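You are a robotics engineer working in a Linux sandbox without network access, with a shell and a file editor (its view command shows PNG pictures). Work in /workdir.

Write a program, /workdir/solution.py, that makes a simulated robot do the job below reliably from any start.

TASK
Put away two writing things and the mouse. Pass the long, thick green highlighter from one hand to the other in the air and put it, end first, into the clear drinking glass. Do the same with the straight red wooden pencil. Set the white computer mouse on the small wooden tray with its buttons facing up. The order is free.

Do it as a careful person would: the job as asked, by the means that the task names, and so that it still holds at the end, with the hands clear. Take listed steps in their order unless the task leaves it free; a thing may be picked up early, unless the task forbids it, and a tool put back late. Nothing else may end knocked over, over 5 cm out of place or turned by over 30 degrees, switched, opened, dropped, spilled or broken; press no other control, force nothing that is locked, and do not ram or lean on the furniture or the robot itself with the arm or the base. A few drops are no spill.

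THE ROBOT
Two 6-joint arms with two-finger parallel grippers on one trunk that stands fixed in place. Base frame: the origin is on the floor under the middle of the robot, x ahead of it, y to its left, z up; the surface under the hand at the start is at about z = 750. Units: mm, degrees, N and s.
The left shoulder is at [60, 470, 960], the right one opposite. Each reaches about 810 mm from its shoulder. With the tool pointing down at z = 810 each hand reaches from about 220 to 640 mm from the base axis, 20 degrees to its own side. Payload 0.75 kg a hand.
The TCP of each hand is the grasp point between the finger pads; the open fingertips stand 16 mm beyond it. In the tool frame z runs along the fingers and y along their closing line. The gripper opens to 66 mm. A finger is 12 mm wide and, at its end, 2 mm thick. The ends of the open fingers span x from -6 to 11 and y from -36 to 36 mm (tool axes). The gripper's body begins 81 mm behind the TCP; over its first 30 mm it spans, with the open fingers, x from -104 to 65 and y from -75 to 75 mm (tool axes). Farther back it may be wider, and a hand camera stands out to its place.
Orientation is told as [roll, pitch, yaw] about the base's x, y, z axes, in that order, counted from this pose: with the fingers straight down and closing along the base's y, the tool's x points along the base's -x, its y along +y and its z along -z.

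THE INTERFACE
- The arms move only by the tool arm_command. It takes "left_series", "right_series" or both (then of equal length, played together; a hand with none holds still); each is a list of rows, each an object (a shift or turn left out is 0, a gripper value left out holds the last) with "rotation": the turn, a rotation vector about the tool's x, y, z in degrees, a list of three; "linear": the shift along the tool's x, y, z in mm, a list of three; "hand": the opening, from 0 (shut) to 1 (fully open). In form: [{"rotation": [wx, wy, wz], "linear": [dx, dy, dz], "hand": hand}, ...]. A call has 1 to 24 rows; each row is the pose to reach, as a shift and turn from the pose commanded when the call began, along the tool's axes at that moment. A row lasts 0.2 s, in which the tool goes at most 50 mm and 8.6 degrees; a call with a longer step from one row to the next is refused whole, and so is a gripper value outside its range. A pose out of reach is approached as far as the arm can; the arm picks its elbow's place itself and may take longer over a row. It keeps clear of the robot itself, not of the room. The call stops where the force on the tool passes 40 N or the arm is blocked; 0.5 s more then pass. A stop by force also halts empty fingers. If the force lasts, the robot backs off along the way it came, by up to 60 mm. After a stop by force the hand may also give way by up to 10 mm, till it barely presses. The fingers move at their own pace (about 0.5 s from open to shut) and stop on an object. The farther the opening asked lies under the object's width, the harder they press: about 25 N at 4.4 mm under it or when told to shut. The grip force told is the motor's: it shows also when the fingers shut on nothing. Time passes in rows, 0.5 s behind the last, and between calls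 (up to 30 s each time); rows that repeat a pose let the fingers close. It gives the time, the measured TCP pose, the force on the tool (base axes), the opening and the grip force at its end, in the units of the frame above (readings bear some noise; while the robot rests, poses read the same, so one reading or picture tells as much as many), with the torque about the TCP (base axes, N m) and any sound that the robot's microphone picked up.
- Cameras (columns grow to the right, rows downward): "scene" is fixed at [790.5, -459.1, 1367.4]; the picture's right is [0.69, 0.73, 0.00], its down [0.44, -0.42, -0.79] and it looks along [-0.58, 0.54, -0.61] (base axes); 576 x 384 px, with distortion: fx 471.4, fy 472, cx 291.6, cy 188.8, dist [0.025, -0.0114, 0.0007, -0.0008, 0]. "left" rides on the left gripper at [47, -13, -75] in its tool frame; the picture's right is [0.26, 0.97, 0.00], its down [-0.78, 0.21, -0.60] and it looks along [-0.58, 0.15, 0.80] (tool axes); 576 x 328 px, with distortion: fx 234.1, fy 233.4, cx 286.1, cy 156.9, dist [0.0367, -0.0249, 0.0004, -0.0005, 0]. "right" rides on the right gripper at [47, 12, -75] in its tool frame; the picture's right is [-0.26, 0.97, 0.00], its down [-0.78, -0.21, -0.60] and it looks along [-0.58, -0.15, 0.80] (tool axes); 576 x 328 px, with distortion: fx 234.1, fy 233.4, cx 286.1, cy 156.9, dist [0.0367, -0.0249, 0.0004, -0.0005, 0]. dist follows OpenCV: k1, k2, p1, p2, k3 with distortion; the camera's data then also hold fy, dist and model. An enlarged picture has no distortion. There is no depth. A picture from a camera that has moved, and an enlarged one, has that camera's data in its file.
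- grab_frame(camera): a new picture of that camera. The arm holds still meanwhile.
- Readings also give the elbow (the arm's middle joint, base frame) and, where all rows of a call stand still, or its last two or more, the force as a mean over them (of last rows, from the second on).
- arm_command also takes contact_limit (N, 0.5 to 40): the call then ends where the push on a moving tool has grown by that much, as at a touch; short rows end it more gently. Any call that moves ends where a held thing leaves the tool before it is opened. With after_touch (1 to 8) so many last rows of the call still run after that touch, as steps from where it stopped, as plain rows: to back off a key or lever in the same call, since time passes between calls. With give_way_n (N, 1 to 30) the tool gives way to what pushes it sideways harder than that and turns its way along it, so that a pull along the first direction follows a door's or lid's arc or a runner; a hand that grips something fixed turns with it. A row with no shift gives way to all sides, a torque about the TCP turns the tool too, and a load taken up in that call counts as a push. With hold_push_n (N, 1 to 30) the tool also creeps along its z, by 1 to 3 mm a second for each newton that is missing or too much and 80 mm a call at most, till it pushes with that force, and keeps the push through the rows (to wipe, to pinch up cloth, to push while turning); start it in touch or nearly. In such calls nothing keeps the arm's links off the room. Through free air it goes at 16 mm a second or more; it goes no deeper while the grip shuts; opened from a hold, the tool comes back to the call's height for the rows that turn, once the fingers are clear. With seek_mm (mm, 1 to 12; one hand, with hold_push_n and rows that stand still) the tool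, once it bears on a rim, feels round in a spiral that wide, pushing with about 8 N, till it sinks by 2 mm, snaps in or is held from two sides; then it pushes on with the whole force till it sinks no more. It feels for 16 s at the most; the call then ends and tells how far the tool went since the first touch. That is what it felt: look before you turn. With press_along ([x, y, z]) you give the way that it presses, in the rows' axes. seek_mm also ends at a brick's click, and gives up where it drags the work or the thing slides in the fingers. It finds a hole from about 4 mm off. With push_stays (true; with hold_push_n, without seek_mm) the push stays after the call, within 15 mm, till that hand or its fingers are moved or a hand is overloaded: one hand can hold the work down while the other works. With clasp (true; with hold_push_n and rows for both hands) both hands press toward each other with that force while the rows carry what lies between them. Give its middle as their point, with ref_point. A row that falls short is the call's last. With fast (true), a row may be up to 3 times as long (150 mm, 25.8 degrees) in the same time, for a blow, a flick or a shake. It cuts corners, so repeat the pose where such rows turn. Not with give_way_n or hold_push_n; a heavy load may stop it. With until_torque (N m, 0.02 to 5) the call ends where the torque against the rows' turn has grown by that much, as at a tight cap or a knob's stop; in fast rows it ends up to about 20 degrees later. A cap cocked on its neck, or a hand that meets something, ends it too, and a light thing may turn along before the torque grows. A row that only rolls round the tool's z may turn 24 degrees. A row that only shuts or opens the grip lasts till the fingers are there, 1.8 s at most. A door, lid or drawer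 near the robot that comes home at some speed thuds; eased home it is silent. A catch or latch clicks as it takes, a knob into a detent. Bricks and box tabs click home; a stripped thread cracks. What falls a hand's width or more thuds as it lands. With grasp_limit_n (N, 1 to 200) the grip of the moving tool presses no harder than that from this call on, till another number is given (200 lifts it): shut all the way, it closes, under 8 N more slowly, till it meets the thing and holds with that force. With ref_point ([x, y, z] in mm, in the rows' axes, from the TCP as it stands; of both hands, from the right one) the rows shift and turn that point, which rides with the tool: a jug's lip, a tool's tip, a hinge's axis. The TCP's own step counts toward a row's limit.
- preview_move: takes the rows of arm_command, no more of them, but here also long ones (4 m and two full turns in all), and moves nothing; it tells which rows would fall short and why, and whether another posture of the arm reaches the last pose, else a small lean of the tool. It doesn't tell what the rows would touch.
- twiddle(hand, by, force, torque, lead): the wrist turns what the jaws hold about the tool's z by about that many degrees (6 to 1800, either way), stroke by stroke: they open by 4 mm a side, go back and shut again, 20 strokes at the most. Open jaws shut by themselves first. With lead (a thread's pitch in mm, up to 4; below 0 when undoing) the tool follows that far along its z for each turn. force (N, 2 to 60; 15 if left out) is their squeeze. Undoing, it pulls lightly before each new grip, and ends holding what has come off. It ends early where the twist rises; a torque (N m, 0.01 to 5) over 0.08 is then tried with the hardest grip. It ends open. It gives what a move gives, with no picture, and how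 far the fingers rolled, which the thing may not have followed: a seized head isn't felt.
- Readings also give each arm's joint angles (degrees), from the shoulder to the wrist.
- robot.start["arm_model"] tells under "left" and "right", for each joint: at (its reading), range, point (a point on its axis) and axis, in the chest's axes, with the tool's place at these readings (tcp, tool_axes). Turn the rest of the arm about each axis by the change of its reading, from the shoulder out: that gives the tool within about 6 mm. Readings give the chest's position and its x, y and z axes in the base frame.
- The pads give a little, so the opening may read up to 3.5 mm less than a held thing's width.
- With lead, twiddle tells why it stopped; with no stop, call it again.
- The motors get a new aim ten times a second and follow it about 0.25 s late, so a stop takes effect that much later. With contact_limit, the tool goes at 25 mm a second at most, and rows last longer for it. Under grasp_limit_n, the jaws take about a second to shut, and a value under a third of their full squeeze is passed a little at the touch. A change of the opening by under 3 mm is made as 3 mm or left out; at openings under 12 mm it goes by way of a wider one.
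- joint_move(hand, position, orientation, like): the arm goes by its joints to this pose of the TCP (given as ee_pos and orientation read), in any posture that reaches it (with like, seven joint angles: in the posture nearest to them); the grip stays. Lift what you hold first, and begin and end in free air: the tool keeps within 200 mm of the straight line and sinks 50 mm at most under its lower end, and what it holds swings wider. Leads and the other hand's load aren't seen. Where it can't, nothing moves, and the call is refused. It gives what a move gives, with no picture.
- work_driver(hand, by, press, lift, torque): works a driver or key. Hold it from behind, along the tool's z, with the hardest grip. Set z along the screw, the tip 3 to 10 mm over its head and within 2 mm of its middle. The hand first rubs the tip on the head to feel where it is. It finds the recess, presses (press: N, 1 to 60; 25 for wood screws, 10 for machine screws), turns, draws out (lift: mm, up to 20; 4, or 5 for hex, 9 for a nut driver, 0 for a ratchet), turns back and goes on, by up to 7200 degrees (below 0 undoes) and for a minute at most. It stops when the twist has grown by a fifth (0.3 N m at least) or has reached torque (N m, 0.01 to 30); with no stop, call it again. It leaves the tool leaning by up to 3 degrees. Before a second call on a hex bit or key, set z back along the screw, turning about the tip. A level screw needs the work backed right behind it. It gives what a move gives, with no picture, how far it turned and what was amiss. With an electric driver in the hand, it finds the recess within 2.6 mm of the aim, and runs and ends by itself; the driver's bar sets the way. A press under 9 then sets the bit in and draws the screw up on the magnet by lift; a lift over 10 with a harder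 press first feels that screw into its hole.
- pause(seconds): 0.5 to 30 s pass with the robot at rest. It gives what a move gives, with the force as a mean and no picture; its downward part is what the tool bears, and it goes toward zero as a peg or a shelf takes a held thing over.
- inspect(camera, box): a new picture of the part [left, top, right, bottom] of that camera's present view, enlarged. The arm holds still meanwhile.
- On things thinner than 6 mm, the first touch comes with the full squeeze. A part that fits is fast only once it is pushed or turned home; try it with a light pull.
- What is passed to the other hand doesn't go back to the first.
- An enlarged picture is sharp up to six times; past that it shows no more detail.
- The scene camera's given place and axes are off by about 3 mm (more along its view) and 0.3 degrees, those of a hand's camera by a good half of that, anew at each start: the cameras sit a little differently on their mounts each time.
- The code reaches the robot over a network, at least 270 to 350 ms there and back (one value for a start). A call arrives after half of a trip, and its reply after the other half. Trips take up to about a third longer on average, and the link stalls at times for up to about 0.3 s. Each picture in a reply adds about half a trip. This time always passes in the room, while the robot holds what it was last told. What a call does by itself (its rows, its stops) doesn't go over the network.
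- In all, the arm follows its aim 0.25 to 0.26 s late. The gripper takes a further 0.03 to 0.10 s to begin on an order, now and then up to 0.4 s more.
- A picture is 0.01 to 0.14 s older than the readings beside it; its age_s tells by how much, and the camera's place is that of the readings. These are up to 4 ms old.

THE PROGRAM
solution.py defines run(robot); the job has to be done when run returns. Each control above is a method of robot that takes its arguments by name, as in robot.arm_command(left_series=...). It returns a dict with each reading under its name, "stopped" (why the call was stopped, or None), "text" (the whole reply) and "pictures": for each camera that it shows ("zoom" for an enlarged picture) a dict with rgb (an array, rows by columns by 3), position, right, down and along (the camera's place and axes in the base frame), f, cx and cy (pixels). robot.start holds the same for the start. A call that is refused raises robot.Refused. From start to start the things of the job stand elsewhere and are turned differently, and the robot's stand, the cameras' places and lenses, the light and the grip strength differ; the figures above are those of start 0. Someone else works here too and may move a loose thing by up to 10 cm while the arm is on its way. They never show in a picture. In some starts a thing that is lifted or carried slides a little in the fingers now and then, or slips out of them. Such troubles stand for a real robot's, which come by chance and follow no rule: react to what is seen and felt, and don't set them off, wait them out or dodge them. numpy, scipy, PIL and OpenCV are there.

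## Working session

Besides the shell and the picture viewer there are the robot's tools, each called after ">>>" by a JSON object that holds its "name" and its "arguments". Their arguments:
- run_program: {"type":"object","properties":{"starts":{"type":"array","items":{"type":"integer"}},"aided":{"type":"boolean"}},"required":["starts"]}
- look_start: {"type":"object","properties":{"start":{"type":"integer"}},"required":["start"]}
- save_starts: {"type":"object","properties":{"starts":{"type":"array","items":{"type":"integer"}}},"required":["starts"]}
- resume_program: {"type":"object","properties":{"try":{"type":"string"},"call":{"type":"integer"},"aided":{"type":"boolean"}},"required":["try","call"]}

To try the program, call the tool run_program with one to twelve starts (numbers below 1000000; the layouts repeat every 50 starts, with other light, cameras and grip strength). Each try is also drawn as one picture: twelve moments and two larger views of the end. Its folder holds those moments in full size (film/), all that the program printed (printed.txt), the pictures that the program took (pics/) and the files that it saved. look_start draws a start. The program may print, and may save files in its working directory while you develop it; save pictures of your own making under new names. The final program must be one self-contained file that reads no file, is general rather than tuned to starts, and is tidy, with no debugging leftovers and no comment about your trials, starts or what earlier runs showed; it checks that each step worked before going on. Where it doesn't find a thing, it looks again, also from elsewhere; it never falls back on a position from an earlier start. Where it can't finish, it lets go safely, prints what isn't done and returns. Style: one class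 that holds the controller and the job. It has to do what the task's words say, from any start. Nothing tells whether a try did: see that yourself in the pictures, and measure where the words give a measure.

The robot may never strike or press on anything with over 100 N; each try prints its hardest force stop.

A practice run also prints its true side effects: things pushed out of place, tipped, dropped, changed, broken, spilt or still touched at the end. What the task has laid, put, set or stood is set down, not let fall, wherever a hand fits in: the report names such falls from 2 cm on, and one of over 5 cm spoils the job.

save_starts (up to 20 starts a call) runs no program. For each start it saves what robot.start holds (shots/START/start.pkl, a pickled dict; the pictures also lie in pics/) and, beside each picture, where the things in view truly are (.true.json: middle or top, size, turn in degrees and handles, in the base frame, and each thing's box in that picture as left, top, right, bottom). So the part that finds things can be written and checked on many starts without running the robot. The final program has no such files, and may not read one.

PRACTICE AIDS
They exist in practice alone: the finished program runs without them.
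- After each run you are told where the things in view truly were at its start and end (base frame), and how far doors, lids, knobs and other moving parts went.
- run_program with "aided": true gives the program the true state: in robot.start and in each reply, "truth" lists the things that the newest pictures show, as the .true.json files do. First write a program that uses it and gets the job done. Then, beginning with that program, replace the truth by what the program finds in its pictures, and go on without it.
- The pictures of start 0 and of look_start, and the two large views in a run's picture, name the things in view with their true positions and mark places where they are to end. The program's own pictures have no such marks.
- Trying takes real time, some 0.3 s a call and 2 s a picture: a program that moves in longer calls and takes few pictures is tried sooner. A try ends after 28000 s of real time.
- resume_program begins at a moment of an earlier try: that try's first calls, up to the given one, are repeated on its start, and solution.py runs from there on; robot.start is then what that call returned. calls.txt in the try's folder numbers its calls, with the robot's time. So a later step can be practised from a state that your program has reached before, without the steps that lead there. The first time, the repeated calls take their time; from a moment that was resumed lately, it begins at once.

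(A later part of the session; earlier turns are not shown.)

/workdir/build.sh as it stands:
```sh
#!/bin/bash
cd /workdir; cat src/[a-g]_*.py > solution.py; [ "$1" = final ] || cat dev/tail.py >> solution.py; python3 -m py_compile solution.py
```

```bash
cd /workdir && ./build.sh final && awk 'length>120' solution.py | wc -l && sed -n 1,440p solution.py
```

```text
0
"""Puts the mouse on the tray, and passes the highlighter and the pencil into the glass.

One Gaussian belief holds what is not known exactly: the offsets of the joints and the cameras,
and where the things lie on the table or sit in the fingers. Each picture refines it by fitting
the things' edges. Poses are 4 x 4 frames; lengths are in mm and angles in degrees.
"""
import itertools
from functools import partial
from types import SimpleNamespace as Record

import cv2
import numpy as np
from numpy.linalg import inv, norm
from scipy.ndimage import gaussian_filter1d
from scipy.spatial import ConvexHull
from scipy.spatial.distance import cdist
from scipy.spatial.transform import Rotation

HANDS = ("left", "right")
JOINTS = [0, 1, 3, 4, 5, 6]  # the real joints among the seven readings
TABLE = 750.0
FULL_OPENING = 66.0
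FINGERTIP = 16.0  # how far the fingers reach beyond the TCP
DOWN = np.diag([-1.0, 1.0, -1.0])  # the tool's axes at roll = pitch = yaw = 0


# ---------------------------------------------------------------- geometry

def turn(*vector):
    return cv2.Rodrigues(np.radians(np.array(vector, float)))[0]


def frame(origin=(0, 0, 0), axes=np.eye(3)):
    pose = np.eye(4)
    pose[:3, :3], pose[:3, 3] = axes, origin
    return pose


def nudge(six):
    """The frame of a shift and a rotation vector."""
    return frame(six[:3], turn(*six[3:]))


def between(start, end):
    """The shift and rotation vector, in the start's axes, that lead to the end."""
    step = inv(start) @ end
    return np.r_[step[:3, 3], Rotation.from_matrix(step[:3, :3]).as_rotvec(degrees=True)]


def place(pose, points):
    return np.asarray(points, float) @ pose[:3, :3].T + pose[:3, 3]


def heading(vector):
    return np.degrees(np.arctan2(vector[1], vector[0]))


def direction(azimuth, elevation=0):
    return turn(0, 0, azimuth) @ turn(0, -elevation, 0)[:, 0]


def raised(pose, height):
    return frame((0, 0, height)) @ pose


def backed(tool, distance):
    """The tool's pose drawn back along its fingers."""
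    return tool @ frame((0, 0, -distance))


def other(hand):
    return HANDS[1 - HANDS.index(hand)]


def block(xs, ys, zs):
    return np.array(list(itertools.product(xs, ys, zs)), float)


def ring(x, radius, count=24):
    """A closed circle round the x axis."""
    angle = np.linspace(0, 2 * np.pi, count + 1)
    return np.c_[np.full(count + 1, x), radius * np.cos(angle), radius * np.sin(angle)]


def solid(corners):
    """A convex body: its corners, its face planes and points along its edges."""
    hull = ConvexHull(corners)
    sides = np.unique(np.sort(np.vstack([hull.simplices[:, pair] for pair in ([0, 1], [1, 2], [2, 0])])), axis=0)
    cloud = np.vstack([np.linspace(a, b, 2 + int(norm(a - b) / 45)) for a, b in hull.points[sides]])
    return Record(corners=hull.points[hull.vertices], planes=np.unique(hull.equations.round(4), axis=0),
                  cloud=np.unique(cloud.round(1), axis=0))


def outside(body, points):
    """How far, at least, each point lies outside a convex solid."""
    return (points @ body.planes[:, :3].T + body.planes[:, 3]).max(-1)


def screened(bodies, eye, points):
    """Whether one of these posed solids, grown by what its place may be off, stands between the eye and each point."""
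    covered = np.zeros(len(points), bool)
    for pose, body in bodies:
        own_eye, own_points = place(inv(pose), eye), place(inv(pose), points)
        margin = 1 + 0.006 * norm(own_eye - body.corners.mean(0))
        rate = (own_points - own_eye) @ body.planes[:, :3].T + 1e-9
        crossing = (margin - body.planes[:, :3] @ own_eye - body.planes[:, 3]) / rate
        entry, way_out = np.where(rate < 0, crossing, 0).max(1), np.where(rate > 0, crossing, 1).min(1)
        covered |= entry.clip(0) < way_out.clip(None, 1)
    return covered


# ---------------------------------------------------------------- shapes

def outline(shade, points, span=(-np.inf, np.inf)):
    """The silhouette of a convex part that is strong in a shade, as far as it lies in a span of x."""
    return Record(kind="outline", shades=shade.split(), points=points, span=span)


def border(shade, points, core=None):
    """A fixed curve with the shade on one side. It shows where it faces away from its core."""
    return Record(kind="border", shades=[shade], points=np.array(points, float), core=core)


def line(width, points, core=None):
    """A thin dark line."""
    return Record(kind="line", shades=["dark"], points=np.array(points, float), core=core, width=width)


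def band(shade, x, radius, side):
    """The end of a pen's coloured stretch, which goes on to the given side."""
    return border(shade, ring(x, radius)[::-side], (x, 0, 0))


def oval(length, width, power, count):
    """A closed curve between an ellipse (power 2) and a rectangle."""
    angle = np.linspace(0, 2 * np.pi, count + 1)
    circle = np.c_[np.cos(angle), np.sin(angle)]
    return np.sign(circle) * np.abs(circle) ** (2 / power) * [length / 2, width / 2]


def mouse_top(plan):
    """The points of the mouse's dome over these places; x points to the buttons."""
    share = (np.abs(plan / [55.4, 28.3]) ** 3.3).sum(1) ** (1 / 3.3)
    return np.c_[plan, 3.5 + (16 - plan[:, 0] / 58) * (1 - share.clip(0, 1) ** 2.75) ** (1 / 2.75)]


MOUSE_SHELL = np.vstack([mouse_top(oval(110.8, 56.6, 3.3, 36) * size) for size in (1, 0.99, 0.96, 0.9, 0.8, 0.6, 0.3)])
MARKER_BARREL = np.vstack([ring(-54, 7.4), ring(56, 8.1), ring(58.6, 7), ring(59.7, 4.5)])
OPAQUE = {"mouse": solid(MOUSE_SHELL[::3]), "highlighter": solid(np.vstack([ring(-61, 8, 8), ring(61, 8, 8)]))}
GLASS_RIM = ring(91.5, 39, 48)[:, [1, 2, 0]]
TRAY_BOX = block((-59.6, 59.6), (-39.6, 39.6), (0.3, 11.5))

# lift: height of the thing's origin when it lies on the table
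# opening, loose: of the fingers, to pick it up and to let it go
# grips: how far behind its middle and how high over its underside the fingertips close, the best first
# stub: how much of a pen stays behind the fingers of the hand that takes it over
# patch: shades, height, length, width and squareness of the outline to search for
THINGS = {
    "highlighter": Record(
        lift=8.5, length=122, girth=17, opening=31, loose=31, stub=18,
        grips=[(25, 0), (42, 0), (5, 0), (25, 3), (42, 3)], patch=("green", 8.5, 114, 17, 10),
        cloud=np.vstack([ring(x, 8.5, 6) for x in np.linspace(-61, 61, 13)]),
        edges=[outline("green", MARKER_BARREL, (-50, 54)), outline("green", MARKER_BARREL, (57, 62)),
               band("green", -54, 7.4, 1), band("green", 14.3, 8, -1), band("green", 17.9, 8, 1)]),
    "pencil": Record(
        lift=4, length=174, girth=8, opening=22, loose=24, stub=28,
        grips=[(25, 0), (45, 0), (5, 0), (62, 0)], patch=("red", 4, 133, 8, 10),
        cloud=np.vstack([ring(x, 4, 4) for x in np.linspace(-87, 87, 22)]),
        edges=[outline("red", np.vstack([ring(-63, 3.2), ring(72.3, 3.2)]), (-61, 67)),
               outline("red", np.vstack([ring(-85.8, 3.5), ring(-77.3, 3.5)])),
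               band("red", -63, 3.2, 1), band("red", 72.3, 3.2, -1)]),
    "mouse": Record(
        lift=0, girth=58, opening=66, loose=60.8, grips=[(4, 0), (4, 3), (18, 0), (18, 3), (4, 6)],
        patch=("blue white", 9, 112, 58, 2.8), cloud=MOUSE_SHELL[::2],
        edges=[*(outline("blue light dark", MOUSE_SHELL, span) for span in ((-60, -35), (-35, 35), (35, 60))),
               line(0.5, mouse_top(np.linspace((12.2, -22), (12.2, 22), 13)), (12, 0, -25)),
               line(0.5, mouse_top(np.linspace((13, 0), (48, 0), 10)), (20, 0, -60))]),
    "tray": Record(
        lift=0, patch=("brown", 8, 120, 80, 20), cloud=block(np.linspace(-60, 60, 13), np.linspace(-40, 40, 9), [12]),
        edges=[outline("brown", TRAY_BOX, span) for span in ((-61, -59), (-59, 59), (59, 61))]),
    "glass": Record(
        lift=0, patch=("thread", 91.5, 78, 78, 2),
        cloud=np.vstack([ring(z, 40)[:, [1, 2, 0]] for z in (30, 50, 70, 92)]),
        edges=[line(2.5, GLASS_RIM[start:start + 17], (0, 0, -9000)) for start in (0, 16, 32)]),
}

FINGER_SECTIONS = ((16, -3, 9, 0, 2), (-15, -13, 18, 2, 17), (-55, -25, 33, 6, 27), (-76, -25, 33, 6, 27))
FINGER = np.vstack([block(s[1:3], s[3:5], s[:1]) for s in FINGER_SECTIONS])  # y counts from the pad
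FINGERS = {side: solid(FINGER * [1, side, 1]) for side in (1, -1)}
FINGER_EDGE = np.array([[-10.4, 2.3, -10], [-1.3, -0.1, 16], [8, -0.1, 16], [8.3, 1.4, 16], [13.2, 14.1, -10]])
PALM = [solid(corners) for corners in (
    block((-35, 35), (-75, 75), (-103, -78)),      # rail
    block((-104, -30), (-28, 28), (-145, -92)),    # box on the back
    block((35, 70), (-30, 30), (-100, -70)),       # camera
    block((-38, 38), (-45, 45), (-240, -103)))]    # wrist


def finger_edges(width):
    """The outlines of both fingers as the hand's own camera sees them."""
    points = FINGER_EDGE + [0, width / 2, 0]
    return [border("dark", points), border("dark", points[::-1] * [1, -1, 1])]


def lying(name, pose):
    """The pose of a thing that lies on the table right under this one."""
    return frame((*pose[:2, 3], TABLE + THINGS[name].lift), turn(0, 0, heading(pose[:3, 0])))


PENS = ("highlighter", "pencil")
HOMES = {"mouse": "tray", "highlighter": "glass", "pencil": "glass"}
GLASS_FLOOR, GLASS_TOP = 12.0, 92.0
FLOOR_BORE, TOP_BORE = 31.0, 37.0  # the glass's inner radii
TRAY_HALF = (60.0, 40.0)  # half its length and width
TRAY_SEAT = 9.0  # between the tray's floor and its rim, on which the ends of the mouse come to rest
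PAD = np.array([3.0, 0.0, 7.0])  # the middle of the pads in the tool's frame
STAND_FRONT, STAND_TOP = 178.0, 838.0  # of the robot's own stand, which carries the arms
STAND = solid(block((-STAND_FRONT, STAND_FRONT), (-600, 600), (0, STAND_TOP)))
STAND_EDGE = block([STAND_FRONT], range(-600, 601, 15), [STAND_TOP])
CLUTTER = block(range(355, 500, 35), range(-600, 601, 30), [TABLE + 65])  # x counts from the table's front edge
INLAND = 150  # from the table's front edge to the middle of its free part

HOVER = 45      # height of the fingertips for the look before a grasp
TOUCH = 2.5     # how far under the table the fingertips are aimed, to be sure that they reach it
CARRY = 36      # height at which a thing is carried over the table
BACK_OFF = 55   # how far a hand stays back from a pen before it takes it and after it lets go
OVER_RIM = 120  # from the floor of the glass to where a pen's lower end starts its way in
RELAY_COST = 7  # of setting a thing down on the way, to take it anew
ATTEMPTS = 7    # for each thing
SEARCHES = 3    # of the whole table with the hands' cameras, for each thing

SWINGS = [angle for angle in range(-90, 91, 15) if angle]  # by which a thing may have turned in the fingers
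GRASP_ROOM = 110  # a mouse whose middle is nearer to the robot's stand may have to be pushed away from it
PUSH_POINTS = [(39, 8), (33, 12), (28, 16)]  # where the fingertips start that push: beside its middle, over the table

# Standard deviations of shifts and turns
SCENE_ERROR = [4, 4, 6, 0.35, 0.35, 0.35]
ARM_ERRORS = {"joints": [2, 1.2, 1.2, 4, 2.5, 4], "lens": [1.3, 1.3, 2.5, 0.2, 0.2, 0.2],
              "play": [0.8, 0.8, 0.8, 0.12, 0.12, 0.12]}
LYING = [6, 6, 0.1, 0.1, 0.1, 5]
PROPPED = [8, 8, 6, 7, 7, 6]
NUDGED = [1.5, 1.5, 0, 0, 0, 1.5]
GRIPPED = [2, 0.4, 1.5, 1, 3, 1]
SLID = np.array([4, 0.2, 2.5, 0.5, 5, 0.5])
LEANING = [4, 7, 7, 0.1, 9, 9]
SEATED = [4, 4, 3, 2, 3, 4]

# Each view's azimuth from the arm's own, elevation, distance and spin
CALIBRATION_VIEWS = [(0, 75, 360, 0), (10, 80, 290, 70), (-35, 52, 300, 20),
                     (0, 88, 260, -20), (35, 52, 300, -30), (0, 70, 280, -80)]

PLAN_CELL = 2.0      # things are searched for in a plan of the table with cells of this size
PLAN_MARGIN = 50     # cells along the plan's sides in which no thing's middle is looked for
HAND_SIGHT = 540     # the distance up to which a hand's camera tells one thing from another
GRAZING = 0.42       # sine of the flattest angle from which an edge on a surface shows
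END_ON = 0.22        # tangent of the flattest angle from which the sides of a pen show
MOST_MOVED = 140     # how far from its last place the scene camera looks for the glass or the tray
GOOD_SUPPORT = 0.62  # share of a thing's visible edges that a picture has to show
FULL_SUPPORT = 0.8   # the share from which no other pose is tried for it
MOST_SURPRISE = 45   # squared standard deviations by which one picture may move the belief


# ---------------------------------------------------------------- pictures

def blurred(image, sigma):
    return cv2.GaussianBlur(image, (0, 0), sigma)


def gradient(image):
    return np.stack(np.gradient(image, axis=(0, 1)), -1)


def develop(picture):
    """Takes the distortion out of a picture and splits it into the shades that the things stand out in."""
    focal = np.array([picture["f"], picture.get("fy", picture["f"])])
    centre = np.array([picture["cx"], picture["cy"]])
    rgb = np.asarray(picture["rgb"], np.float32)
    if picture.get("dist") is not None:
        lens = np.array([[focal[0], 0, centre[0]], [0, focal[1], centre[1]], [0, 0, 1]])
        grid = cv2.initUndistortRectifyMap(lens, np.array(picture["dist"]), None, lens, rgb.shape[1::-1], cv2.CV_32FC1)
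        rgb = cv2.remap(rgb, *grid, cv2.INTER_CUBIC, borderMode=cv2.BORDER_REPLICATE).clip(0)
    rgb = blurred(rgb, 0.7)
    grey = rgb.mean(2)
    rgb /= np.median(rgb[grey >= np.percentile(grey, 70)], 0) + 1
    red, green, blue = rgb.transpose(2, 0, 1)
    grey = rgb.mean(2)
    dark = -np.log(grey + 0.08)
    shades = {
        "green": 3 * (green - np.maximum(red, blue)) / (green + red + 0.3),
        "red": 2 * (red - green) / (red + green + 0.3),
        "brown": 3 * (red - blue) / (red + blue + 0.3),
        "blue": blurred(30 * (blue - (red + green) / 2) / (grey + 0.5), 1).clip(-1, 1.5),
        "white": np.float32((grey > 0.35) & (np.ptp(rgb, axis=2) < 0.2 * grey + 0.03)),
        "dark": dark,
        "light": 2.5 * grey.clip(0, 1.15),
        "thread": 6 * cv2.morphologyEx(dark, cv2.MORPH_TOPHAT, np.ones((7, 7), np.uint8)),
    }
    axes = Rotation.from_matrix(np.c_[picture["right"], picture["down"], picture["along"]]).as_matrix()
    return Record(shades=shades, focal=focal, centre=centre, size=np.array(grey.shape[::-1]),
                  pose=frame(picture["position"], axes))


def pixels(view, points):
    """Where points that are given in the camera's axes show."""
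    return points[..., :2] / np.maximum(points[..., 2:], 5) * view.focal + view.centre


def sample(image, where):
    where = where.astype(np.float32)
    return cv2.remap(image, where[..., 0], where[..., 1], cv2.INTER_LINEAR, borderMode=cv2.BORDER_REPLICATE)


def front_edge(view):
    """The x at which the light top of the table begins."""
    xs, ys = np.arange(160, 360, 4), np.arange(-350, 351, 20)
    where = pixels(view, place(inv(view.pose), block(xs, ys, [TABLE])).reshape(len(xs), len(ys), 3))
    light = np.percentile(sample(view.shades["light"], where), 70, axis=1)
    return xs[np.argmax(light[3:] - light[:-3])] + 6


def trace(view, pose, edge):
    """Points along an edge of a thing at this pose before the camera, and the edge's normals in the picture."""
    points = edge.points
    flat = pixels(view, place(pose, points))
    if edge.kind == "outline":
        order = cv2.convexHull(flat.astype(np.float32), returnPoints=False)[:, 0]
        points, flat = points[np.r_[order, order[0]]], flat[np.r_[order, order[0]]]
    steps = np.diff(flat, axis=0)
    lengths = norm(steps, axis=1) + 1e-9
    ends = np.r_[0, np.cumsum(lengths)]
    marks = np.arange(0.5, ends[-1], max(1.0, ends[-1] / 1500))
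    piece = np.searchsorted(ends, marks) - 1
    points = points[piece] + np.diff(points, axis=0)[piece] * ((marks - ends[piece]) / lengths[piece])[:, None]
    normals = steps[piece, ::-1] * [1, -1] / lengths[piece, None]
    seen = place(pose, points)
    shows = (seen[:, 2] > 25) & (np.abs(pixels(view, seen) - view.size / 2) < view.size / 2 - 5).all(1)
    if edge.kind == "outline":
        shows &= (points[:, 0] > edge.span[0]) & (points[:, 0] < edge.span[1])
    elif edge.core is not None:
        facing = seen - place(pose, edge.core)
        shows &= (facing * seen).sum(1) < -GRAZING * norm(facing, axis=1) * norm(seen, axis=1)
    keep = np.flatnonzero(shows)
    keep = keep[::max(1, round(np.sqrt(len(keep)) / 5))]
    return points[keep], normals[keep]


def edge_evidence(view, edge, where, normals, reach, blur, scale):
    """From 0 to 1: how much the picture looks like the edge, each half pixel along the normals."""
    offsets = np.arange(-2 * (reach + 12), 2 * (reach + 12) + 1) / 2
    rays = where[:, None] + offsets[:, None] * normals[:, None]
    sideways = normals[:, None, ::-1] * [-1, 1]
    strength = 0
    for shade in edge.shades:
        profile = sum(sample(view.shades[shade], rays + s * sideways) for s in (-1.2, 0, 1.2)) / 3
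        if edge.kind == "line":
            profile = gaussian_filter1d(profile, blur + 0.3 * edge.width * scale)
            flank = int(min(3 + 2 * blur + 1.4 * edge.width * scale, 20))
            peak = profile - np.maximum(np.roll(profile, flank, 1), np.roll(profile, -flank, 1))
            answer = peak * (1 + blur) * (2 + 4 / edge.width)
        else:
            answer = -gaussian_filter1d(profile, 2 * blur, order=1) * (blur + 1) * 7.5
        strength = strength + answer[:, 24:-24].clip(0)
    return strength / (strength + 0.5)


def best_shift(slopes, weights, evidence, start, reach, rng):
    """Searches the whitened state for the step that lays the most edge points on evidence."""
    _, gains, ways = np.linalg.svd(slopes * np.sqrt(weights / weights.sum())[:, None], full_matrices=False)
    count = max(1, np.count_nonzero(gains > 0.05))
    ways, spread = ways[:count], 1 / np.sqrt(1 + (4 * gains[:count] / reach) ** 2)
    effect, known, rows = ways @ slopes.T, ways @ start, np.arange(len(slopes))

    def best(steps):
        column = np.rint(2 * (steps @ effect + reach)).astype(int).clip(0, evidence.shape[1] - 1)
        return steps[np.argmax(evidence[rows, column] @ weights - 0.5 * ((known + steps) ** 2).sum(1))]

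    step = np.zeros(count)
    for size in (1.3, 1, 0.5, 0.25):
        step = best(step + np.vstack([np.zeros(count), rng.normal(size=(800, count)) * spread * size]))
    for way in list(np.diag(spread)) * 2:
        step = best(step + np.linspace(-3, 3, 49)[:, None] * way)
    return step @ ways


def plan_evidence(view, where, shade):
    """How much each of these places looks like a piece of an outline, for 16 ways that the outline may face."""
    ways = [direction(22.5 * k)[:2] for k in range(16)]
    plan = sample(view.shades[shade], where)
    plan = 3 * blurred(plan, 1) if shade == "blue" else 1.5 * blurred((plan - 0.1).clip(0), 0.8)
    plan -= blurred(plan, 5)
    if shade == "thread":
        return np.array([np.tanh(3 * plan)] * len(ways))
    slope = gradient(plan)
    evidence = np.array([np.tanh(-10 * slope @ way) for way in ways])
    if shade == "blue":  # a white thing's tint is faint, so the shadow round its foot counts as well
        curvature = gradient(gradient(blurred(sample(view.shades["dark"], where), 1.5)))
        evidence += [np.tanh(-150 * curvature @ way @ way) for way in ways]
    return evidence


def outline_scores(evidence, length, width, power):
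    """For each inner cell of the plan: the mean evidence along an outline round it at its best turn, and that turn."""
    curve = oval(length, width, power, 20000)
    run = np.r_[0, np.cumsum(norm(np.diff(curve, axis=0), axis=1))]
    picks = np.searchsorted(run, np.linspace(0, run[-1], 49)[:-1] + 1).clip(1)
    points, normals = curve[picks], (curve[picks] - curve[picks - 1])[:, ::-1] * [1, -1]
    rows, columns = np.subtract(evidence.shape[1:], 2 * PLAN_MARGIN)
    yaws = np.arange(0, 180, 180 if length == width else 3 if width < 20 else 6)
    scores = np.zeros((len(yaws), rows, columns), np.float32)
    for score, yaw in zip(scores, yaws):
        spin = turn(0, 0, yaw)[:2, :2].T
        for (i, j), normal in zip(np.rint(points @ spin / PLAN_CELL).astype(int) + PLAN_MARGIN, normals @ spin):
            score += evidence[round(heading(normal) / 22.5) % 16, i:i + rows, j:j + columns]
    return scores.max(0) / len(points), yaws[scores.argmax(0)]


def patches(view, camera, thing):
    """Yields the places on the table, the likeliest first, where the picture has an outline like the thing's."""
    shades, height, *shape = thing.patch
    xs, ys = np.arange(40, 840, PLAN_CELL), np.arange(-660, 660, PLAN_CELL)
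    inner = slice(PLAN_MARGIN, -PLAN_MARGIN)
    seen = place(inv(camera), block(xs, ys, [TABLE + height])).reshape(len(xs), len(ys), 3)
    where = pixels(view, seen)
    inside = (seen[..., 2] > 25) & (np.abs(where - view.size / 2) < view.size / 2).all(2)
    for shade in shades.split():
        score, yaw = outline_scores(np.float32(plan_evidence(view, where, shade) * inside), *shape)
        if "white" in shades:
            score *= 5 * (blurred(sample(view.shades["white"], where) * inside, 6)[inner, inner] - 0.8).clip(0)
        for _ in range(4):
            i, j = np.unravel_index(score.argmax(), score.shape)
            if score[i, j] > 0.15:
                yield frame((xs[inner][i], ys[inner][j], TABLE + thing.lift), turn(0, 0, yaw[i, j]))
            score[max(i - 20, 0):i + 21, max(j - 20, 0):j + 21] = 0


class DeskTidier:
    """Controls both arms and does the job."""

    def __init__(self, robot):
        self.robot = robot
        self.rng = np.random.default_rng(0)
```

```bash
cd /workdir && sed -n 435,1010p solution.py
```

```text
class DeskTidier:
    """Controls both arms and does the job."""

    def __init__(self, robot):
        self.robot = robot
        self.rng = np.random.default_rng(0)
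        self.arms = {hand: self.model_arm(hand) for hand in HANDS}
        self.slots, spreads = {}, []
        for key, spread in [("scene", SCENE_ERROR), *((name, LYING) for name in THINGS),
                            *(((hand, part), spread) for hand in HANDS for part, spread in ARM_ERRORS.items())]:
            self.slots[key] = slice(len(spreads), len(spreads) + 6)
            spreads += spread
        self.mean, self.cov = np.zeros(len(spreads)), np.diag(np.square(spreads))
        self.anchors = {}  # the things whose place is known
        self.takers = {}   # the hand that each pen has been passed to
        self.done = set()
        self.losses = dict.fromkeys(THINGS, 0)  # how often each thing was searched for in vain
        self.variety = 0   # a random cost on each option, so that a plan that keeps failing gives way to another
        self.overview = develop(robot.start["pictures"]["scene"])
        self.edge = front_edge(self.overview)
        self.inland = self.edge + INLAND
        self.parking = {hand: self.plan_parking(hand) for hand in HANDS}
        self.note(robot.start)

    # ------------------------------------------------------------ the robot's body

    def model_arm(self, hand):
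        start = self.robot.start
        model = start["arm_model"][hand]
        chest = frame(start["chest position"], np.transpose(start["chest axes"]))
        points = place(chest, model["point"])[JOINTS]
        axes = np.array(model["axis"])[JOINTS] @ chest[:3, :3].T
        axes /= norm(axes, axis=1, keepdims=True)
        links = []
        for near, far, width in ((1, 2, 55), (2, 4, 40)):
            along = points[far] - points[near]
            across = np.cross(axes[1], along) / norm(along)
            box = block((0, 1), (-width, width), (-width, width)) @ np.array([along, across, axes[1]])
            links.append(solid(points[near] + box))
        lens = develop(start["pictures"][hand]).pose
        return Record(
            points=points, axes=axes, links=links, shoulder=points[1],
            zero=np.array(model["at"])[JOINTS], limits=np.array(model["range"])[JOINTS].T,
            home=chest @ frame(model["tcp"], Rotation.from_matrix(np.transpose(model["tool_axes"])).as_matrix()),
            mount=inv(self.read_pose(start, hand)) @ lens, q=None,
            command=self.read_pose(start, hand), aim=np.array(start[hand + "_joint angles"])[JOINTS],
            sure=False, drive=np.zeros(6))

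    @staticmethod
    def read_pose(reply, hand):
        axes = Rotation.from_euler("xyz", reply[hand + "_orientation"], degrees=True).as_matrix()
        return frame(reply[hand + "_ee_pos"], axes @ DOWN)

    def chain(self, hand, q):
        """The tool's pose, each joint's screw (velocity at the origin, spin; per degree) and each link's motion."""
        arm, motion = self.arms[hand], np.eye(4)
        motions = []
        for point, axis, angle in zip(arm.points, arm.axes, q - arm.zero):
            spin = turn(*axis * angle)
            motion = motion @ frame(point - spin @ point, spin)
            motions.append(motion)
        motions = np.array(motions)
        axes = np.einsum("kij,kj->ki", motions[:, :3, :3], arm.axes)
        points = np.einsum("kij,kj->ki", motions[:, :3, :3], arm.points) + motions[:, :3, 3]
        return motion @ arm.home, np.radians(np.c_[np.cross(points, axes), axes].T), motions

    def invert(self, hand, pose, q):
        """The joint angles near q that give the pose, or None."""
        q = np.array(q, float)
        weight = np.array([1, 1, 1, 200, 200, 200])
        for _ in range(25):
            now, screws, _ = self.chain(hand, q)
            error = np.r_[pose[:3, 3] - now[:3, 3], Rotation.from_matrix(pose[:3, :3] @ now[:3, :3].T).as_rotvec()]
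            error *= weight
            if norm(error) < 0.03:
                return q
            slope = np.vstack([screws[:3] + np.cross(screws[3:].T, now[:3, 3]).T, screws[3:]]) * weight[:, None]
            step = np.linalg.solve(slope.T @ slope + 0.003 * np.eye(6), slope.T @ error)
            q += step / max(1, np.abs(step).max() / 30)
            q[2] = max(q[2], self.arms[hand].limits[0, 2])
        return None

    def note(self, reply):
        """Takes in the readings of a reply."""
        self.reading = reply
        for hand in HANDS:
            self.note_pose(hand, self.read_pose(reply, hand), np.array(reply[hand + "_joint angles"])[JOINTS])
        return reply

    def note_pose(self, hand, pose, rough):
        """Sharpens the joint angles by the pose. What is known of the arm's play fades as it moves."""
        arm = self.arms[hand]
        q = self.invert(hand, pose, rough)
        q = rough if q is None or np.abs(q - rough).max() > 3 else q
        if arm.q is not None:
            self.fade((hand, "play"), np.exp(-norm(q - arm.q) / 30), ARM_ERRORS["play"])
        arm.q = q

    def width(self, hand):
        return self.reading[hand + "_grip_width"]

    def solids(self, hand, q, width):
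        """The fingers and the other convex parts of an arm, each with its pose."""
        tool, _, motions = self.chain(hand, q + self.mean[self.slots[hand, "joints"]])
        tool = tool @ nudge(self.mean[self.slots[hand, "play"]])
        return ([(tool @ frame((0, side * width / 2, 0)), body) for side, body in FINGERS.items()]
                + [(tool, body) for body in PALM] + list(zip(motions[1:3], self.arms[hand].links)))

    # ------------------------------------------------------------ the belief

    def remember(self):
        return self.mean.copy(), self.cov.copy(), self.anchors.copy()

    def restore(self, belief):
        self.mean, self.cov, self.anchors = (part.copy() for part in belief)

    def fade(self, key, share, spread):
        """Keeps a share of what is known about one part of the state; the rest returns to the given spread."""
        slot = self.slots[key]
        self.mean[slot] *= share
        self.cov[slot] *= share
        self.cov[:, slot] *= share
        self.cov[slot, slot] += (1 - share ** 2) * np.diag(np.square(spread))

    def loosen(self, name, spread):
        self.cov[self.slots[name], self.slots[name]] += np.diag(np.square(spread))

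    def lay(self, name, pose, spread=LYING):
        """From now on the thing is believed to rest at about this pose."""
        self.anchors[name] = Record(hand=None, pivot=pose, rest=np.eye(4))
        self.fade(name, 0, spread)

    def resting(self, name, pose):
        """The pose and the spread for a thing that has come down about here: on the table, or partly on another."""
        pose = lying(name, pose)
        plan = place(pose, THINGS[name].cloud)[:, :2]
        for each in self.anchors if name in HOMES else ():
            under = self.cloud(each)
            if each != name and under[:, 2].max() < TABLE + 35 and cdist(plan, under[:, :2]).min() < 7:
                return raised(pose, 8), np.multiply(PROPPED, [1, 1, 1, 0.01 if name in PENS else 1, 1, 1])
        return pose, LYING

    def attach(self, name, in_tool, spread, hand):
        """From now on the thing is believed to ride with the hand; it may turn about the pads."""
        self.anchors[name] = Record(hand=hand, pivot=frame(PAD), rest=frame(-PAD) @ in_tool)
        self.fade(name, 0, spread)

    def bend(self, pose, slopes, key, state):
        """Applies one part of the state to a frame, and notes how the frame moves with it."""
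        slot, bent = self.slots[key], pose @ nudge(state[self.slots[key]])
        spins = np.radians(pose[:3, :3])
        slopes[:, slot] = np.block([[pose[:3, :3], np.cross(bent[:3, 3], spins.T).T], [np.zeros((3, 3)), spins]])
        return bent, slopes

    def locate(self, name, state):
        """The true pose of a hand or a thing, and its screw for each entry of the state."""
        slopes = np.zeros((6, len(self.mean)))
        if name in HANDS:
            slot = self.slots[name, "joints"]
            tool, slopes[:, slot], _ = self.chain(name, self.arms[name].q + state[slot])
            return self.bend(tool, slopes, (name, "play"), state)
        anchor = self.anchors[name]
        parent, slopes = self.locate(anchor.hand, state) if anchor.hand else (np.eye(4), slopes)
        pose, slopes = self.bend(parent @ anchor.pivot, slopes, name, state)
        return pose @ anchor.rest, slopes

    def locate_camera(self, view, state):
        if view.camera == "scene":
            return self.bend(view.pose, np.zeros((6, len(self.mean))), "scene", state)
        tool, slopes = self.locate(view.camera, state)
        return self.bend(tool @ self.arms[view.camera].mount, slopes, (view.camera, "lens"), state)

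    def pose(self, name):
        return self.locate(name, self.mean)[0]

    def spot(self, name):
        return self.pose(name)[:3, 3]

    def cloud(self, name):
        return place(self.pose(name), THINGS[name].cloud)

    def holder(self, name):
        return self.anchors[name].hand if name in self.anchors else None

    def load(self, hand):
        return next((name for name in self.anchors if self.holder(name) == hand), None)

    def free_hands(self):
        return [hand for hand in HANDS if not self.load(hand)]

    def in_tool(self, name):
        return inv(self.pose(self.holder(name))) @ self.pose(name)

    def hidden(self, camera, eye, name, points, screens=OPAQUE):
        """Which of the thing's points, in the base frame, the robot or one of these things hides from a camera."""
        bodies = []
        for hand in HANDS:
            parts = self.solids(hand, self.arms[hand].q, self.width(hand))
            bodies += parts[:2] if hand == camera else parts
        bodies += [(self.pose(each), OPAQUE[each]) for each in screens if each != name and each in self.anchors]
        return screened(bodies, eye, points)

    def edges_in_view(self, view, names, state):
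        """The visible edges of the named things or hands, and how they shift in the picture with the state."""
        camera, camera_slopes = self.locate_camera(view, state)
        found = []
        for index, name in enumerate(names):
            pose, slopes = self.locate(name, state)
            eye = place(inv(pose), camera[:3, 3])
            if name in PENS and norm(eye[1:]) < END_ON * abs(eye[0]):
                continue
            for edge in finger_edges(self.width(name)) if name in HANDS else THINGS[name].edges:
                points, normals = trace(view, inv(camera) @ pose, edge)
                points = place(pose, points)
                if len(points) and name not in HANDS:
                    shows = ~self.hidden(view.camera, camera[:3, 3], name, points)
                    points, normals = points[shows], normals[shows]
                if len(points) < 3:
                    continue
                seen = place(inv(camera), points)
                sideways = normals * view.focal / seen[:, 2:]
                pull = np.c_[sideways, -(sideways * seen[:, :2]).sum(1) / seen[:, 2]] @ camera[:3, :3].T
                scale = view.focal[0] / seen[:, 2].mean()
                swell = np.zeros((len(points), len(names)))
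                swell[:, index] = (0.4 + 0.2 * scale) * (edge.kind != "line")
                found.append(Record(
                    name=name, edge=edge, where=pixels(view, seen), normals=normals, scale=scale, swell=swell,
                    slopes=np.c_[pull, np.cross(points, pull)] @ (slopes - camera_slopes)))
        return found

    def match(self, view, names):
        """Fits the belief to a picture without adopting the result. Tells how well each thing is borne out."""
        root, size = np.linalg.cholesky(self.cov), len(self.mean)
        state, reach = np.zeros(size + len(names)), None  # whitened; the tail swells each thing's outline
        for stage in range(5):
            edges = self.edges_in_view(view, names, self.mean + root @ state[:size])
            if not edges:
                return Record(support={}, score=0, surprise=0, edges=[])
            slopes = np.vstack([np.c_[e.slopes @ root, e.swell] for e in edges])
            least = 3 + max(e.scale for e in edges)
            reach = int(np.clip(2.5 * norm(slopes, axis=1).max() if stage == 0 else reach / 2.5, least, 70))
            blur = np.clip(reach / 14, 0.8, 3)
            evidence = np.vstack([
                edge_evidence(view, e.edge, e.where + (e.swell @ state[size:])[:, None] * e.normals,
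                              e.normals, reach, blur, e.scale) for e in edges])
            counts = np.concatenate([[len(e.where)] * len(e.where) for e in edges])
            noise = np.concatenate([[0.5 + 0.25 * e.scale] * len(e.where) for e in edges])
            step = np.zeros_like(state)
            if stage < 3:
                step = best_shift(slopes, 4 / np.sqrt(counts), evidence, state, reach, self.rng)
            offsets = np.linspace(-reach, reach, evidence.shape[1])
            for _ in range(4):
                window = np.exp(-0.5 * ((offsets - (slopes @ step)[:, None]) / (blur + noise[:, None])) ** 2)
                votes = (evidence / (1 - evidence)) ** 3 * window
                measured = votes @ offsets / (votes.sum(1) + 1e-9)
                quality = (evidence * window).max(1) * np.exp(-0.1 * ((measured - slopes @ step) / noise) ** 2)
                weights = quality ** 2 / noise ** 2 / np.maximum(1, counts / 12)
                precision = np.eye(len(state)) + slopes.T @ (slopes * weights[:, None])
                step = np.linalg.solve(precision, slopes.T @ (weights * measured) - state)
            state = state + step
        for edge, good in zip(edges, np.split(quality, np.cumsum([len(e.where) for e in edges]))):
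            edge.quality = good
        support = {}
        for name in {e.name for e in edges}:
            own = [e.quality for e in edges if e.name == name]
            if sum(map(len, own)) >= 15:
                support[name] = np.average([np.mean(q > 0.3) for q in own], weights=[len(q) ** 0.5 for q in own])
        cov = root @ inv(precision)[:size, :size] @ root.T
        return Record(mean=self.mean + root @ state[:size], cov=(cov + cov.T) / 2, support=support, edges=edges,
                      surprise=state[:size] @ state[:size], score=quality @ (4 / np.sqrt(counts)) - 0.5 * state @ state)

    def absorb(self, view, names, searches=1):
        """Refines the belief by those of the named things that the picture bears out, and returns them."""
        names = list(names)
        while names:
            fit = max((self.match(view, names) for _ in range(searches)), key=lambda fit: fit.score)
            names = [name for name in names if name in fit.support]
            weakest = min(names, key=fit.support.get, default=None)
            if names and fit.support[weakest] >= GOOD_SUPPORT and fit.surprise < MOST_SURPRISE:
                self.mean, self.cov = fit.mean, fit.cov
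< truncated lines 281-311 >
...- q[2]) / 15, (44 - q[2]) / 4, (40 - q[4]) / 12,
                  3 * (q[1] - 63), (abs(q[5]) - 130) / 15, (abs(q[3]) - 70) / 25]
        return np.clip(excess, 0, None).sum()

    def obstacles(self, hand, but=(), other_q=None):
        """Points of all that this hand has to keep clear of."""
        things = [self.cloud(name) for name in self.anchors if name not in but and self.holder(name) != hand]
        if other(hand) not in but:
            q = self.arms[other(hand)].q if other_q is None else other_q
            things += [place(pose, body.cloud) for pose, body in self.solids(other(hand), q, self.width(other(hand)))]
        return np.vstack([STAND_EDGE, CLUTTER + (self.edge, 0, 0), *things])

    def clearance(self, hand, q, obstacles, width=None):
        """The gap between the arm with its load and the obstacles, and their height over the table.

        The robot keeps off its own stand by its readings, so the hand has to clear that also as it is read.
        """
        parts = self.solids(hand, q, self.width(hand) if width is None else width)
        tool, gripper = parts[len(FINGERS)][0], parts[:len(FINGERS) + len(PALM)]
        misreading = self.chain(hand, q)[0] @ inv(tool)
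        as_read = [(misreading @ pose, body) for pose, body in gripper]
        points = np.vstack([place(pose, body.corners) for pose, body in parts])
        gaps = [outside(body, place(inv(pose), obstacles)).min() for pose, body in parts]
        gaps += [outside(body, place(inv(pose), STAND_EDGE)).min() for pose, body in as_read]
        gaps += [outside(STAND, place(pose, body.corners)).min() for pose, body in as_read]
        if self.load(hand):
            carried = place(tool @ self.in_tool(self.load(hand)), THINGS[self.load(hand)].cloud)
            points = np.vstack([points, carried])
            gaps.append(cdist(carried, obstacles).min())
        return np.array([min(*gaps, outside(STAND, points).min()), points[:, 2].min() - TABLE])

    def cost(self, hand, pose, obstacles, width=None, least_gap=8):
        """How awkward and how tight a pose is; infinite where it can't be taken."""
        q = self.posture(hand, pose)
        if q is None:
            return np.inf
        gap, height = self.clearance(hand, q, obstacles, width)
        return self.strain(q) + max(0, least_gap + 15 - gap) / 5 if gap > least_gap and height > -4 else np.inf

    def cheapest(self, options, further_cost):
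        """Of (cost, option) pairs, the option with the lowest total cost, or None; and that cost."""
        best, lowest = None, np.inf
        options = [(cost + self.variety * self.rng.random(), option) for cost, option in options]
        for cost, option in sorted(options, key=lambda pair: pair[0]):
            if cost >= lowest:
                break
            total = cost + further_cost(option)
            if total < lowest:
                best, lowest = option, total
        return best, lowest

    def plan_parking(self, hand):
        """Where a free hand waits: ahead of its shoulder, or aside if it would hide the table from the scene camera."""
        shoulder, eye = self.arms[hand].shoulder, self.overview.pose[:3, 3]
        table = block(self.inland + np.arange(-120, 151, 30), range(-330, 331, 30), [TABLE])
        options = []
        for outward, reach in ((0, 240), (-25, 190), (50, 220)):
            pose = frame(shoulder, turn(0, 0, outward * np.sign(shoulder[1]))) @ frame((reach, 0, 120), DOWN)
            covered = screened(self.solids(hand, self.posture(hand, pose), FULL_OPENING), eye, table).mean()
            options.append((covered + 0.05 * bool(outward), pose))
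        return min(options, key=lambda pair: pair[0])[1]

    def straight(self, hand, start, end, pace):
        """Postures along the tool's straight line, gathering and losing speed gently; None if it can't be kept."""
        first, last = self.chain(hand, start)[0], self.chain(hand, end)[0]
        steps = 1 + int(max(norm(last[:3, 3] - first[:3, 3]) / pace, norm(end - start) / 6))
        path = []
        for share in (1 - np.cos(np.linspace(0, np.pi, steps + 1)[1:])) / 2:
            blend = start + share * (end - start)
            pose = frame(first[:3, 3] + share * (last[:3, 3] - first[:3, 3]), self.chain(hand, blend)[0][:3, :3])
            q = self.invert(hand, pose, blend)
            if q is None or q[4] < min(12, start[4] - 2) or np.abs(q - blend).max() > 45:
                return None
            if (q != q.clip(*self.arms[hand].limits)).any():
                return None
            path.append(q)
        return path

    def low_detours(self, hand, start, end):
        """Lists of postures that keep a load level and low along a lane of the table, the shortest way first."""
        first, last = (self.chain(hand, q)[0] for q in (start, end))
        ways = []
        for lane, shares, twist in itertools.product(self.edge + np.linspace(31, 260, 10),
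                                                     itertools.combinations(np.linspace(0, 1, 6), 2), (0, -75, 75)):
            spots = [(lane, *raised(first + share * (last - first), 10)[1:3, 3]) for share in shares]
            length = norm(np.diff([first[:3, 3], *spots, last[:3, 3]], axis=0), axis=1).sum()
            ways.append((length + abs(twist), shares, spots, twist))
        for _, shares, spots, twist in sorted(ways):
            vias = []
            for share, spot in zip(shares, spots):
                q = start + share * (end - start)
                axes = self.chain(hand, q)[0][:3, :3]
                level = turn(*np.degrees(np.cross(axes @ first[2, :3], (0, 0, 1))))
                vias.append(self.invert(hand, frame(spot, turn(0, 0, twist) @ level @ axes), q))
            if all(via is not None and via[2] > 27 for via in vias):
                yield vias

    def detours(self, hand, start, end):
        """Lists of postures to pass on the way: none, then round by the side, then over the top, ever wider."""
        yield []
        if self.load(hand) == "mouse":
            yield from self.low_detours(hand, start, end)
        for angle in (6, 12, 20, 30):
            start_up, middle_up, end_up = (q + [0, -angle, 0, 0, min(angle, 118 - q[4]), 0]
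                                           for q in (start, (start + end) / 2, end))
            yield from ([middle_up], [end_up], [start_up], [start_up, end_up])
        for wide in range(0, 120, 2):
            shifts = map(frame, self.rng.uniform((-wide, -wide, 40), (wide, wide, 160), (2, 3)))
            vias = [self.invert(hand, shift @ self.chain(hand, q)[0], q) for shift, q in zip(shifts, (start, end))]
            yield [via for via in vias if via is not None]

    # ------------------------------------------------------------ moving

    def lag(self, hand, q, drive):
        """How far each joint's aim has to lead it against friction; drive is -1 to 1, the way it is to go."""
        tool, screws, _ = self.chain(hand, q)
        lever = np.degrees(screws[2, 1] + np.cross(screws[3:, 1], place(tool, (0, 0, -120)))[2])
        ahead = np.array([0.2, -0.15, 0.2, 0.3, 0.37, 0.27])
        back = np.array([-0.23, 0.0054 * lever, -1.05, -0.22, -0.37, -0.33])
        return (ahead + back) / 2 + drive * (ahead - back) / 2

    def went_through(self, hand, reply):
        """Takes in the reply to a move. After a stop, the poses last commanded are only roughly known."""
        self.note(reply)
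        if not reply["stopped"] and "out of reach" not in reply["text"]:
            return True
        for each in HANDS if reply["stopped"] else [hand]:
            arm = self.arms[each]
            arm.command, arm.aim, arm.sure = self.read_pose(reply, each), arm.q, False
        return False

    def send(self, hand, aims):
        """Commands the tool through these poses."""
        arm = self.arms[hand]
        poses = [arm.command]
        for aim in aims:
            start, step = poses[-1], between(poses[-1], aim)
            pieces = 1 + int(max(norm(step[:3]) / 45, norm(step[3:]) / 6.8))
            poses += [start @ nudge(step * (k + 1) / pieces) for k in range(pieces)]
        for first in range(1, len(poses), 20):
            steps = [between(arm.command, pose) for pose in poses[first:first + 20]]
            reply = self.robot.arm_command(**{hand + "_series": [
                {"linear": step[:3].tolist(), "rotation": step[3:].tolist()} for step in steps]})
            arm.command = poses[first:first + 20][-1]
            arrived = self.went_through(hand, reply) and norm(reply[hand + "_ee_pos"] - arm.command[:3, 3]) < 60
            arm.sure &= arrived
            self.check_grips()
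            if not arrived:
                raise RuntimeError(f"the {hand} arm fell short of its aim: {reply['stopped'] or 'out of reach'}")

    def steer(self, hand, path, leads):
        """Moves the joints along a path with their aims ahead by these leads. Their slack is first taken up gently."""
        arm = self.arms[hand]
        slack = arm.q + leads[0] - arm.aim
        aims = [arm.aim + share * slack for share in (0.55, 0.82, 0.95) if np.abs(slack).max() > 0.5]
        aims += list(np.add(path, leads))
        arm.aim = aims[-1]
        self.send(hand, [self.chain(hand, q)[0] for q in aims + aims[-1:]])

    def follow(self, hand, path):
        """Moves the joints along a path, making up for their friction."""
        arm, leads = self.arms[hand], []
        for index, q in enumerate(path):
            change = path[min(index + 1, len(path) - 1)] - (path[index - 1] if index else arm.q)
            arm.drive = np.where(np.abs(change) > 0.1, np.sign(change), arm.drive)
            leads.append(self.lag(hand, q, arm.drive))
        self.steer(hand, path, leads)

    def settle(self, hand, pose, tolerance):
        """Corrects what friction has left over. A joint that turns back stays short at first, so as not to hunt."""
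        arm, trim = self.arms[hand], np.zeros(6)
        for _ in range(6):
            goal, miss = self.posture(hand, pose, arm.q), between(self.pose(hand), pose)
            if goal is None or (norm(miss[:3]) < tolerance and norm(miss[3:]) < 0.8 * tolerance):
                return
            error = goal - arm.q
            drive = np.where(np.abs(error) > [0.05, 0.07, 0.08, 0.12, 0.12, 0.25], np.sign(error), 0)
            short = drive * [0.03, 0.2, 0.3, 0.05, 0.18, 0.05]
            trim = np.where(drive == arm.drive, trim + error.clip(-0.6, 0.6), -short) * np.abs(drive)
            arm.drive = drive
            self.steer(hand, [goal], [self.lag(hand, goal, drive) + trim])

    def relax(self, hand):
        """Lets the arm rest where it is, so that it no longer presses on what it touches."""
        self.arms[hand].drive = np.zeros(6)
        self.follow(hand, [self.arms[hand].q])

    def slide(self, hand, pose, tolerance=None, pace=8):
        """A short, slow, straight move near things."""
        arm = self.arms[hand]
        goal = self.posture(hand, pose, arm.q)
        path = None if goal is None or np.abs(goal - arm.q).max() > 60 else self.straight(hand, arm.q, goal, pace)
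        if path is None:
            raise RuntimeError(f"the {hand} hand can't get there in a straight line")
        self.follow(hand, path)
        if tolerance:
            self.settle(hand, pose, tolerance)

    def jump(self, hand, q):
        """A move by the joints in free air, after which the commanded pose is known."""
        arm = self.arms[hand]
        aim = q + self.lag(hand, q, 0)
        pose = self.chain(hand, aim)[0]
        angles = Rotation.from_matrix(pose[:3, :3] @ DOWN).as_euler("xyz", degrees=True)
        reply = self.robot.joint_move(hand=hand, position=pose[:3, 3].tolist(), orientation=angles.tolist(),
                                      like=np.insert(q, 2, 0).tolist())
        arm.command, arm.aim, arm.sure, arm.drive = pose, aim, True, np.zeros(6)
        self.went_through(hand, reply)

    def travel(self, hand, pose, but=()):
        """Goes to a pose by a way that keeps clear of the things, the table and the other arm."""
        arm, goal = self.arms[hand], self.posture(hand, pose)
        if goal is None:
            raise RuntimeError(f"the {hand} hand can't reach the place")
        if not arm.sure:
            self.jump(hand, arm.q)
        obstacles = self.obstacles(hand, but)
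        ends = [(self.chain(hand, q)[0][:3, 3], self.clearance(hand, q, obstacles)) for q in (arm.q, goal)]

        def clear(q):
            """Only near an end of the way that is tight itself may the way be tight."""
            spot = self.chain(hand, q)[0][:3, 3]
            needed = np.min([(20, 60), *(room + (norm(spot - end) / 15, 0) for end, room in ends)], 0) - 3
            return (self.clearance(hand, q, obstacles) > needed).all()

        for vias in self.detours(hand, arm.q, goal):
            stops = [arm.q, *vias, goal]
            legs = [self.straight(hand, a, b, 18 if self.load(hand) else 26) for a, b in zip(stops, stops[1:])]
            if all(legs) and all(map(clear, sum(legs, []))):
                return self.follow(hand, sum(legs, []))
        raise RuntimeError(f"the {hand} hand has no clear way")

    def grip(self, hand, width):
        """Opens or shuts the fingers, once more if a stop has halted them."""
        rows = [{"hand": float(np.clip(width / FULL_OPENING, 0, 1))}] * 3
        if not any(self.went_through(hand, self.robot.arm_command(**{hand + "_series": rows})) for _ in range(2)):
            raise RuntimeError(f"the {hand} fingers were stopped")

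    def open_wide(self, hand):
        if self.width(hand) < FULL_OPENING - 1.5:
            self.grip(hand, FULL_OPENING)

    def check_grips(self):
        """Raises if a thing has slipped out. It is then first looked for on the table under its last place."""
        for hand in HANDS:
            name = self.load(hand)
            if name and self.width(hand) < 0.35 * THINGS[name].girth:
                self.lay(name, *self.resting(name, self.pose(name)))
                raise RuntimeError(f"the {name} has left the {hand} hand")

    def parked(self, hand):
        return norm(self.spot(hand) - self.parking[hand][:3, 3]) < 40

    def park(self, hand):
        if not self.parked(hand):
            self.travel(hand, self.parking[hand])

    def make_room(self, hand, spot):
        """Takes a hand out of the way of a place. With a load it stays over the table, and as low as it is."""
        if not self.load(hand):
            return self.park(hand)
        pose, obstacles = self.pose(hand), self.obstacles(hand)
        places = [np.array([self.inland + x, y, pose[2, 3]]) for x in (-50, 10) for y in range(-300, 301, 50)]
        options = [(max(0, 220 - norm((each - spot)[:2])) / 20 + norm(each - pose[:3, 3]) / 300,
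                    frame(each, pose[:3, :3])) for each in places]
        aside, _ = self.cheapest(options, lambda aside: self.cost(hand, aside, obstacles))
```

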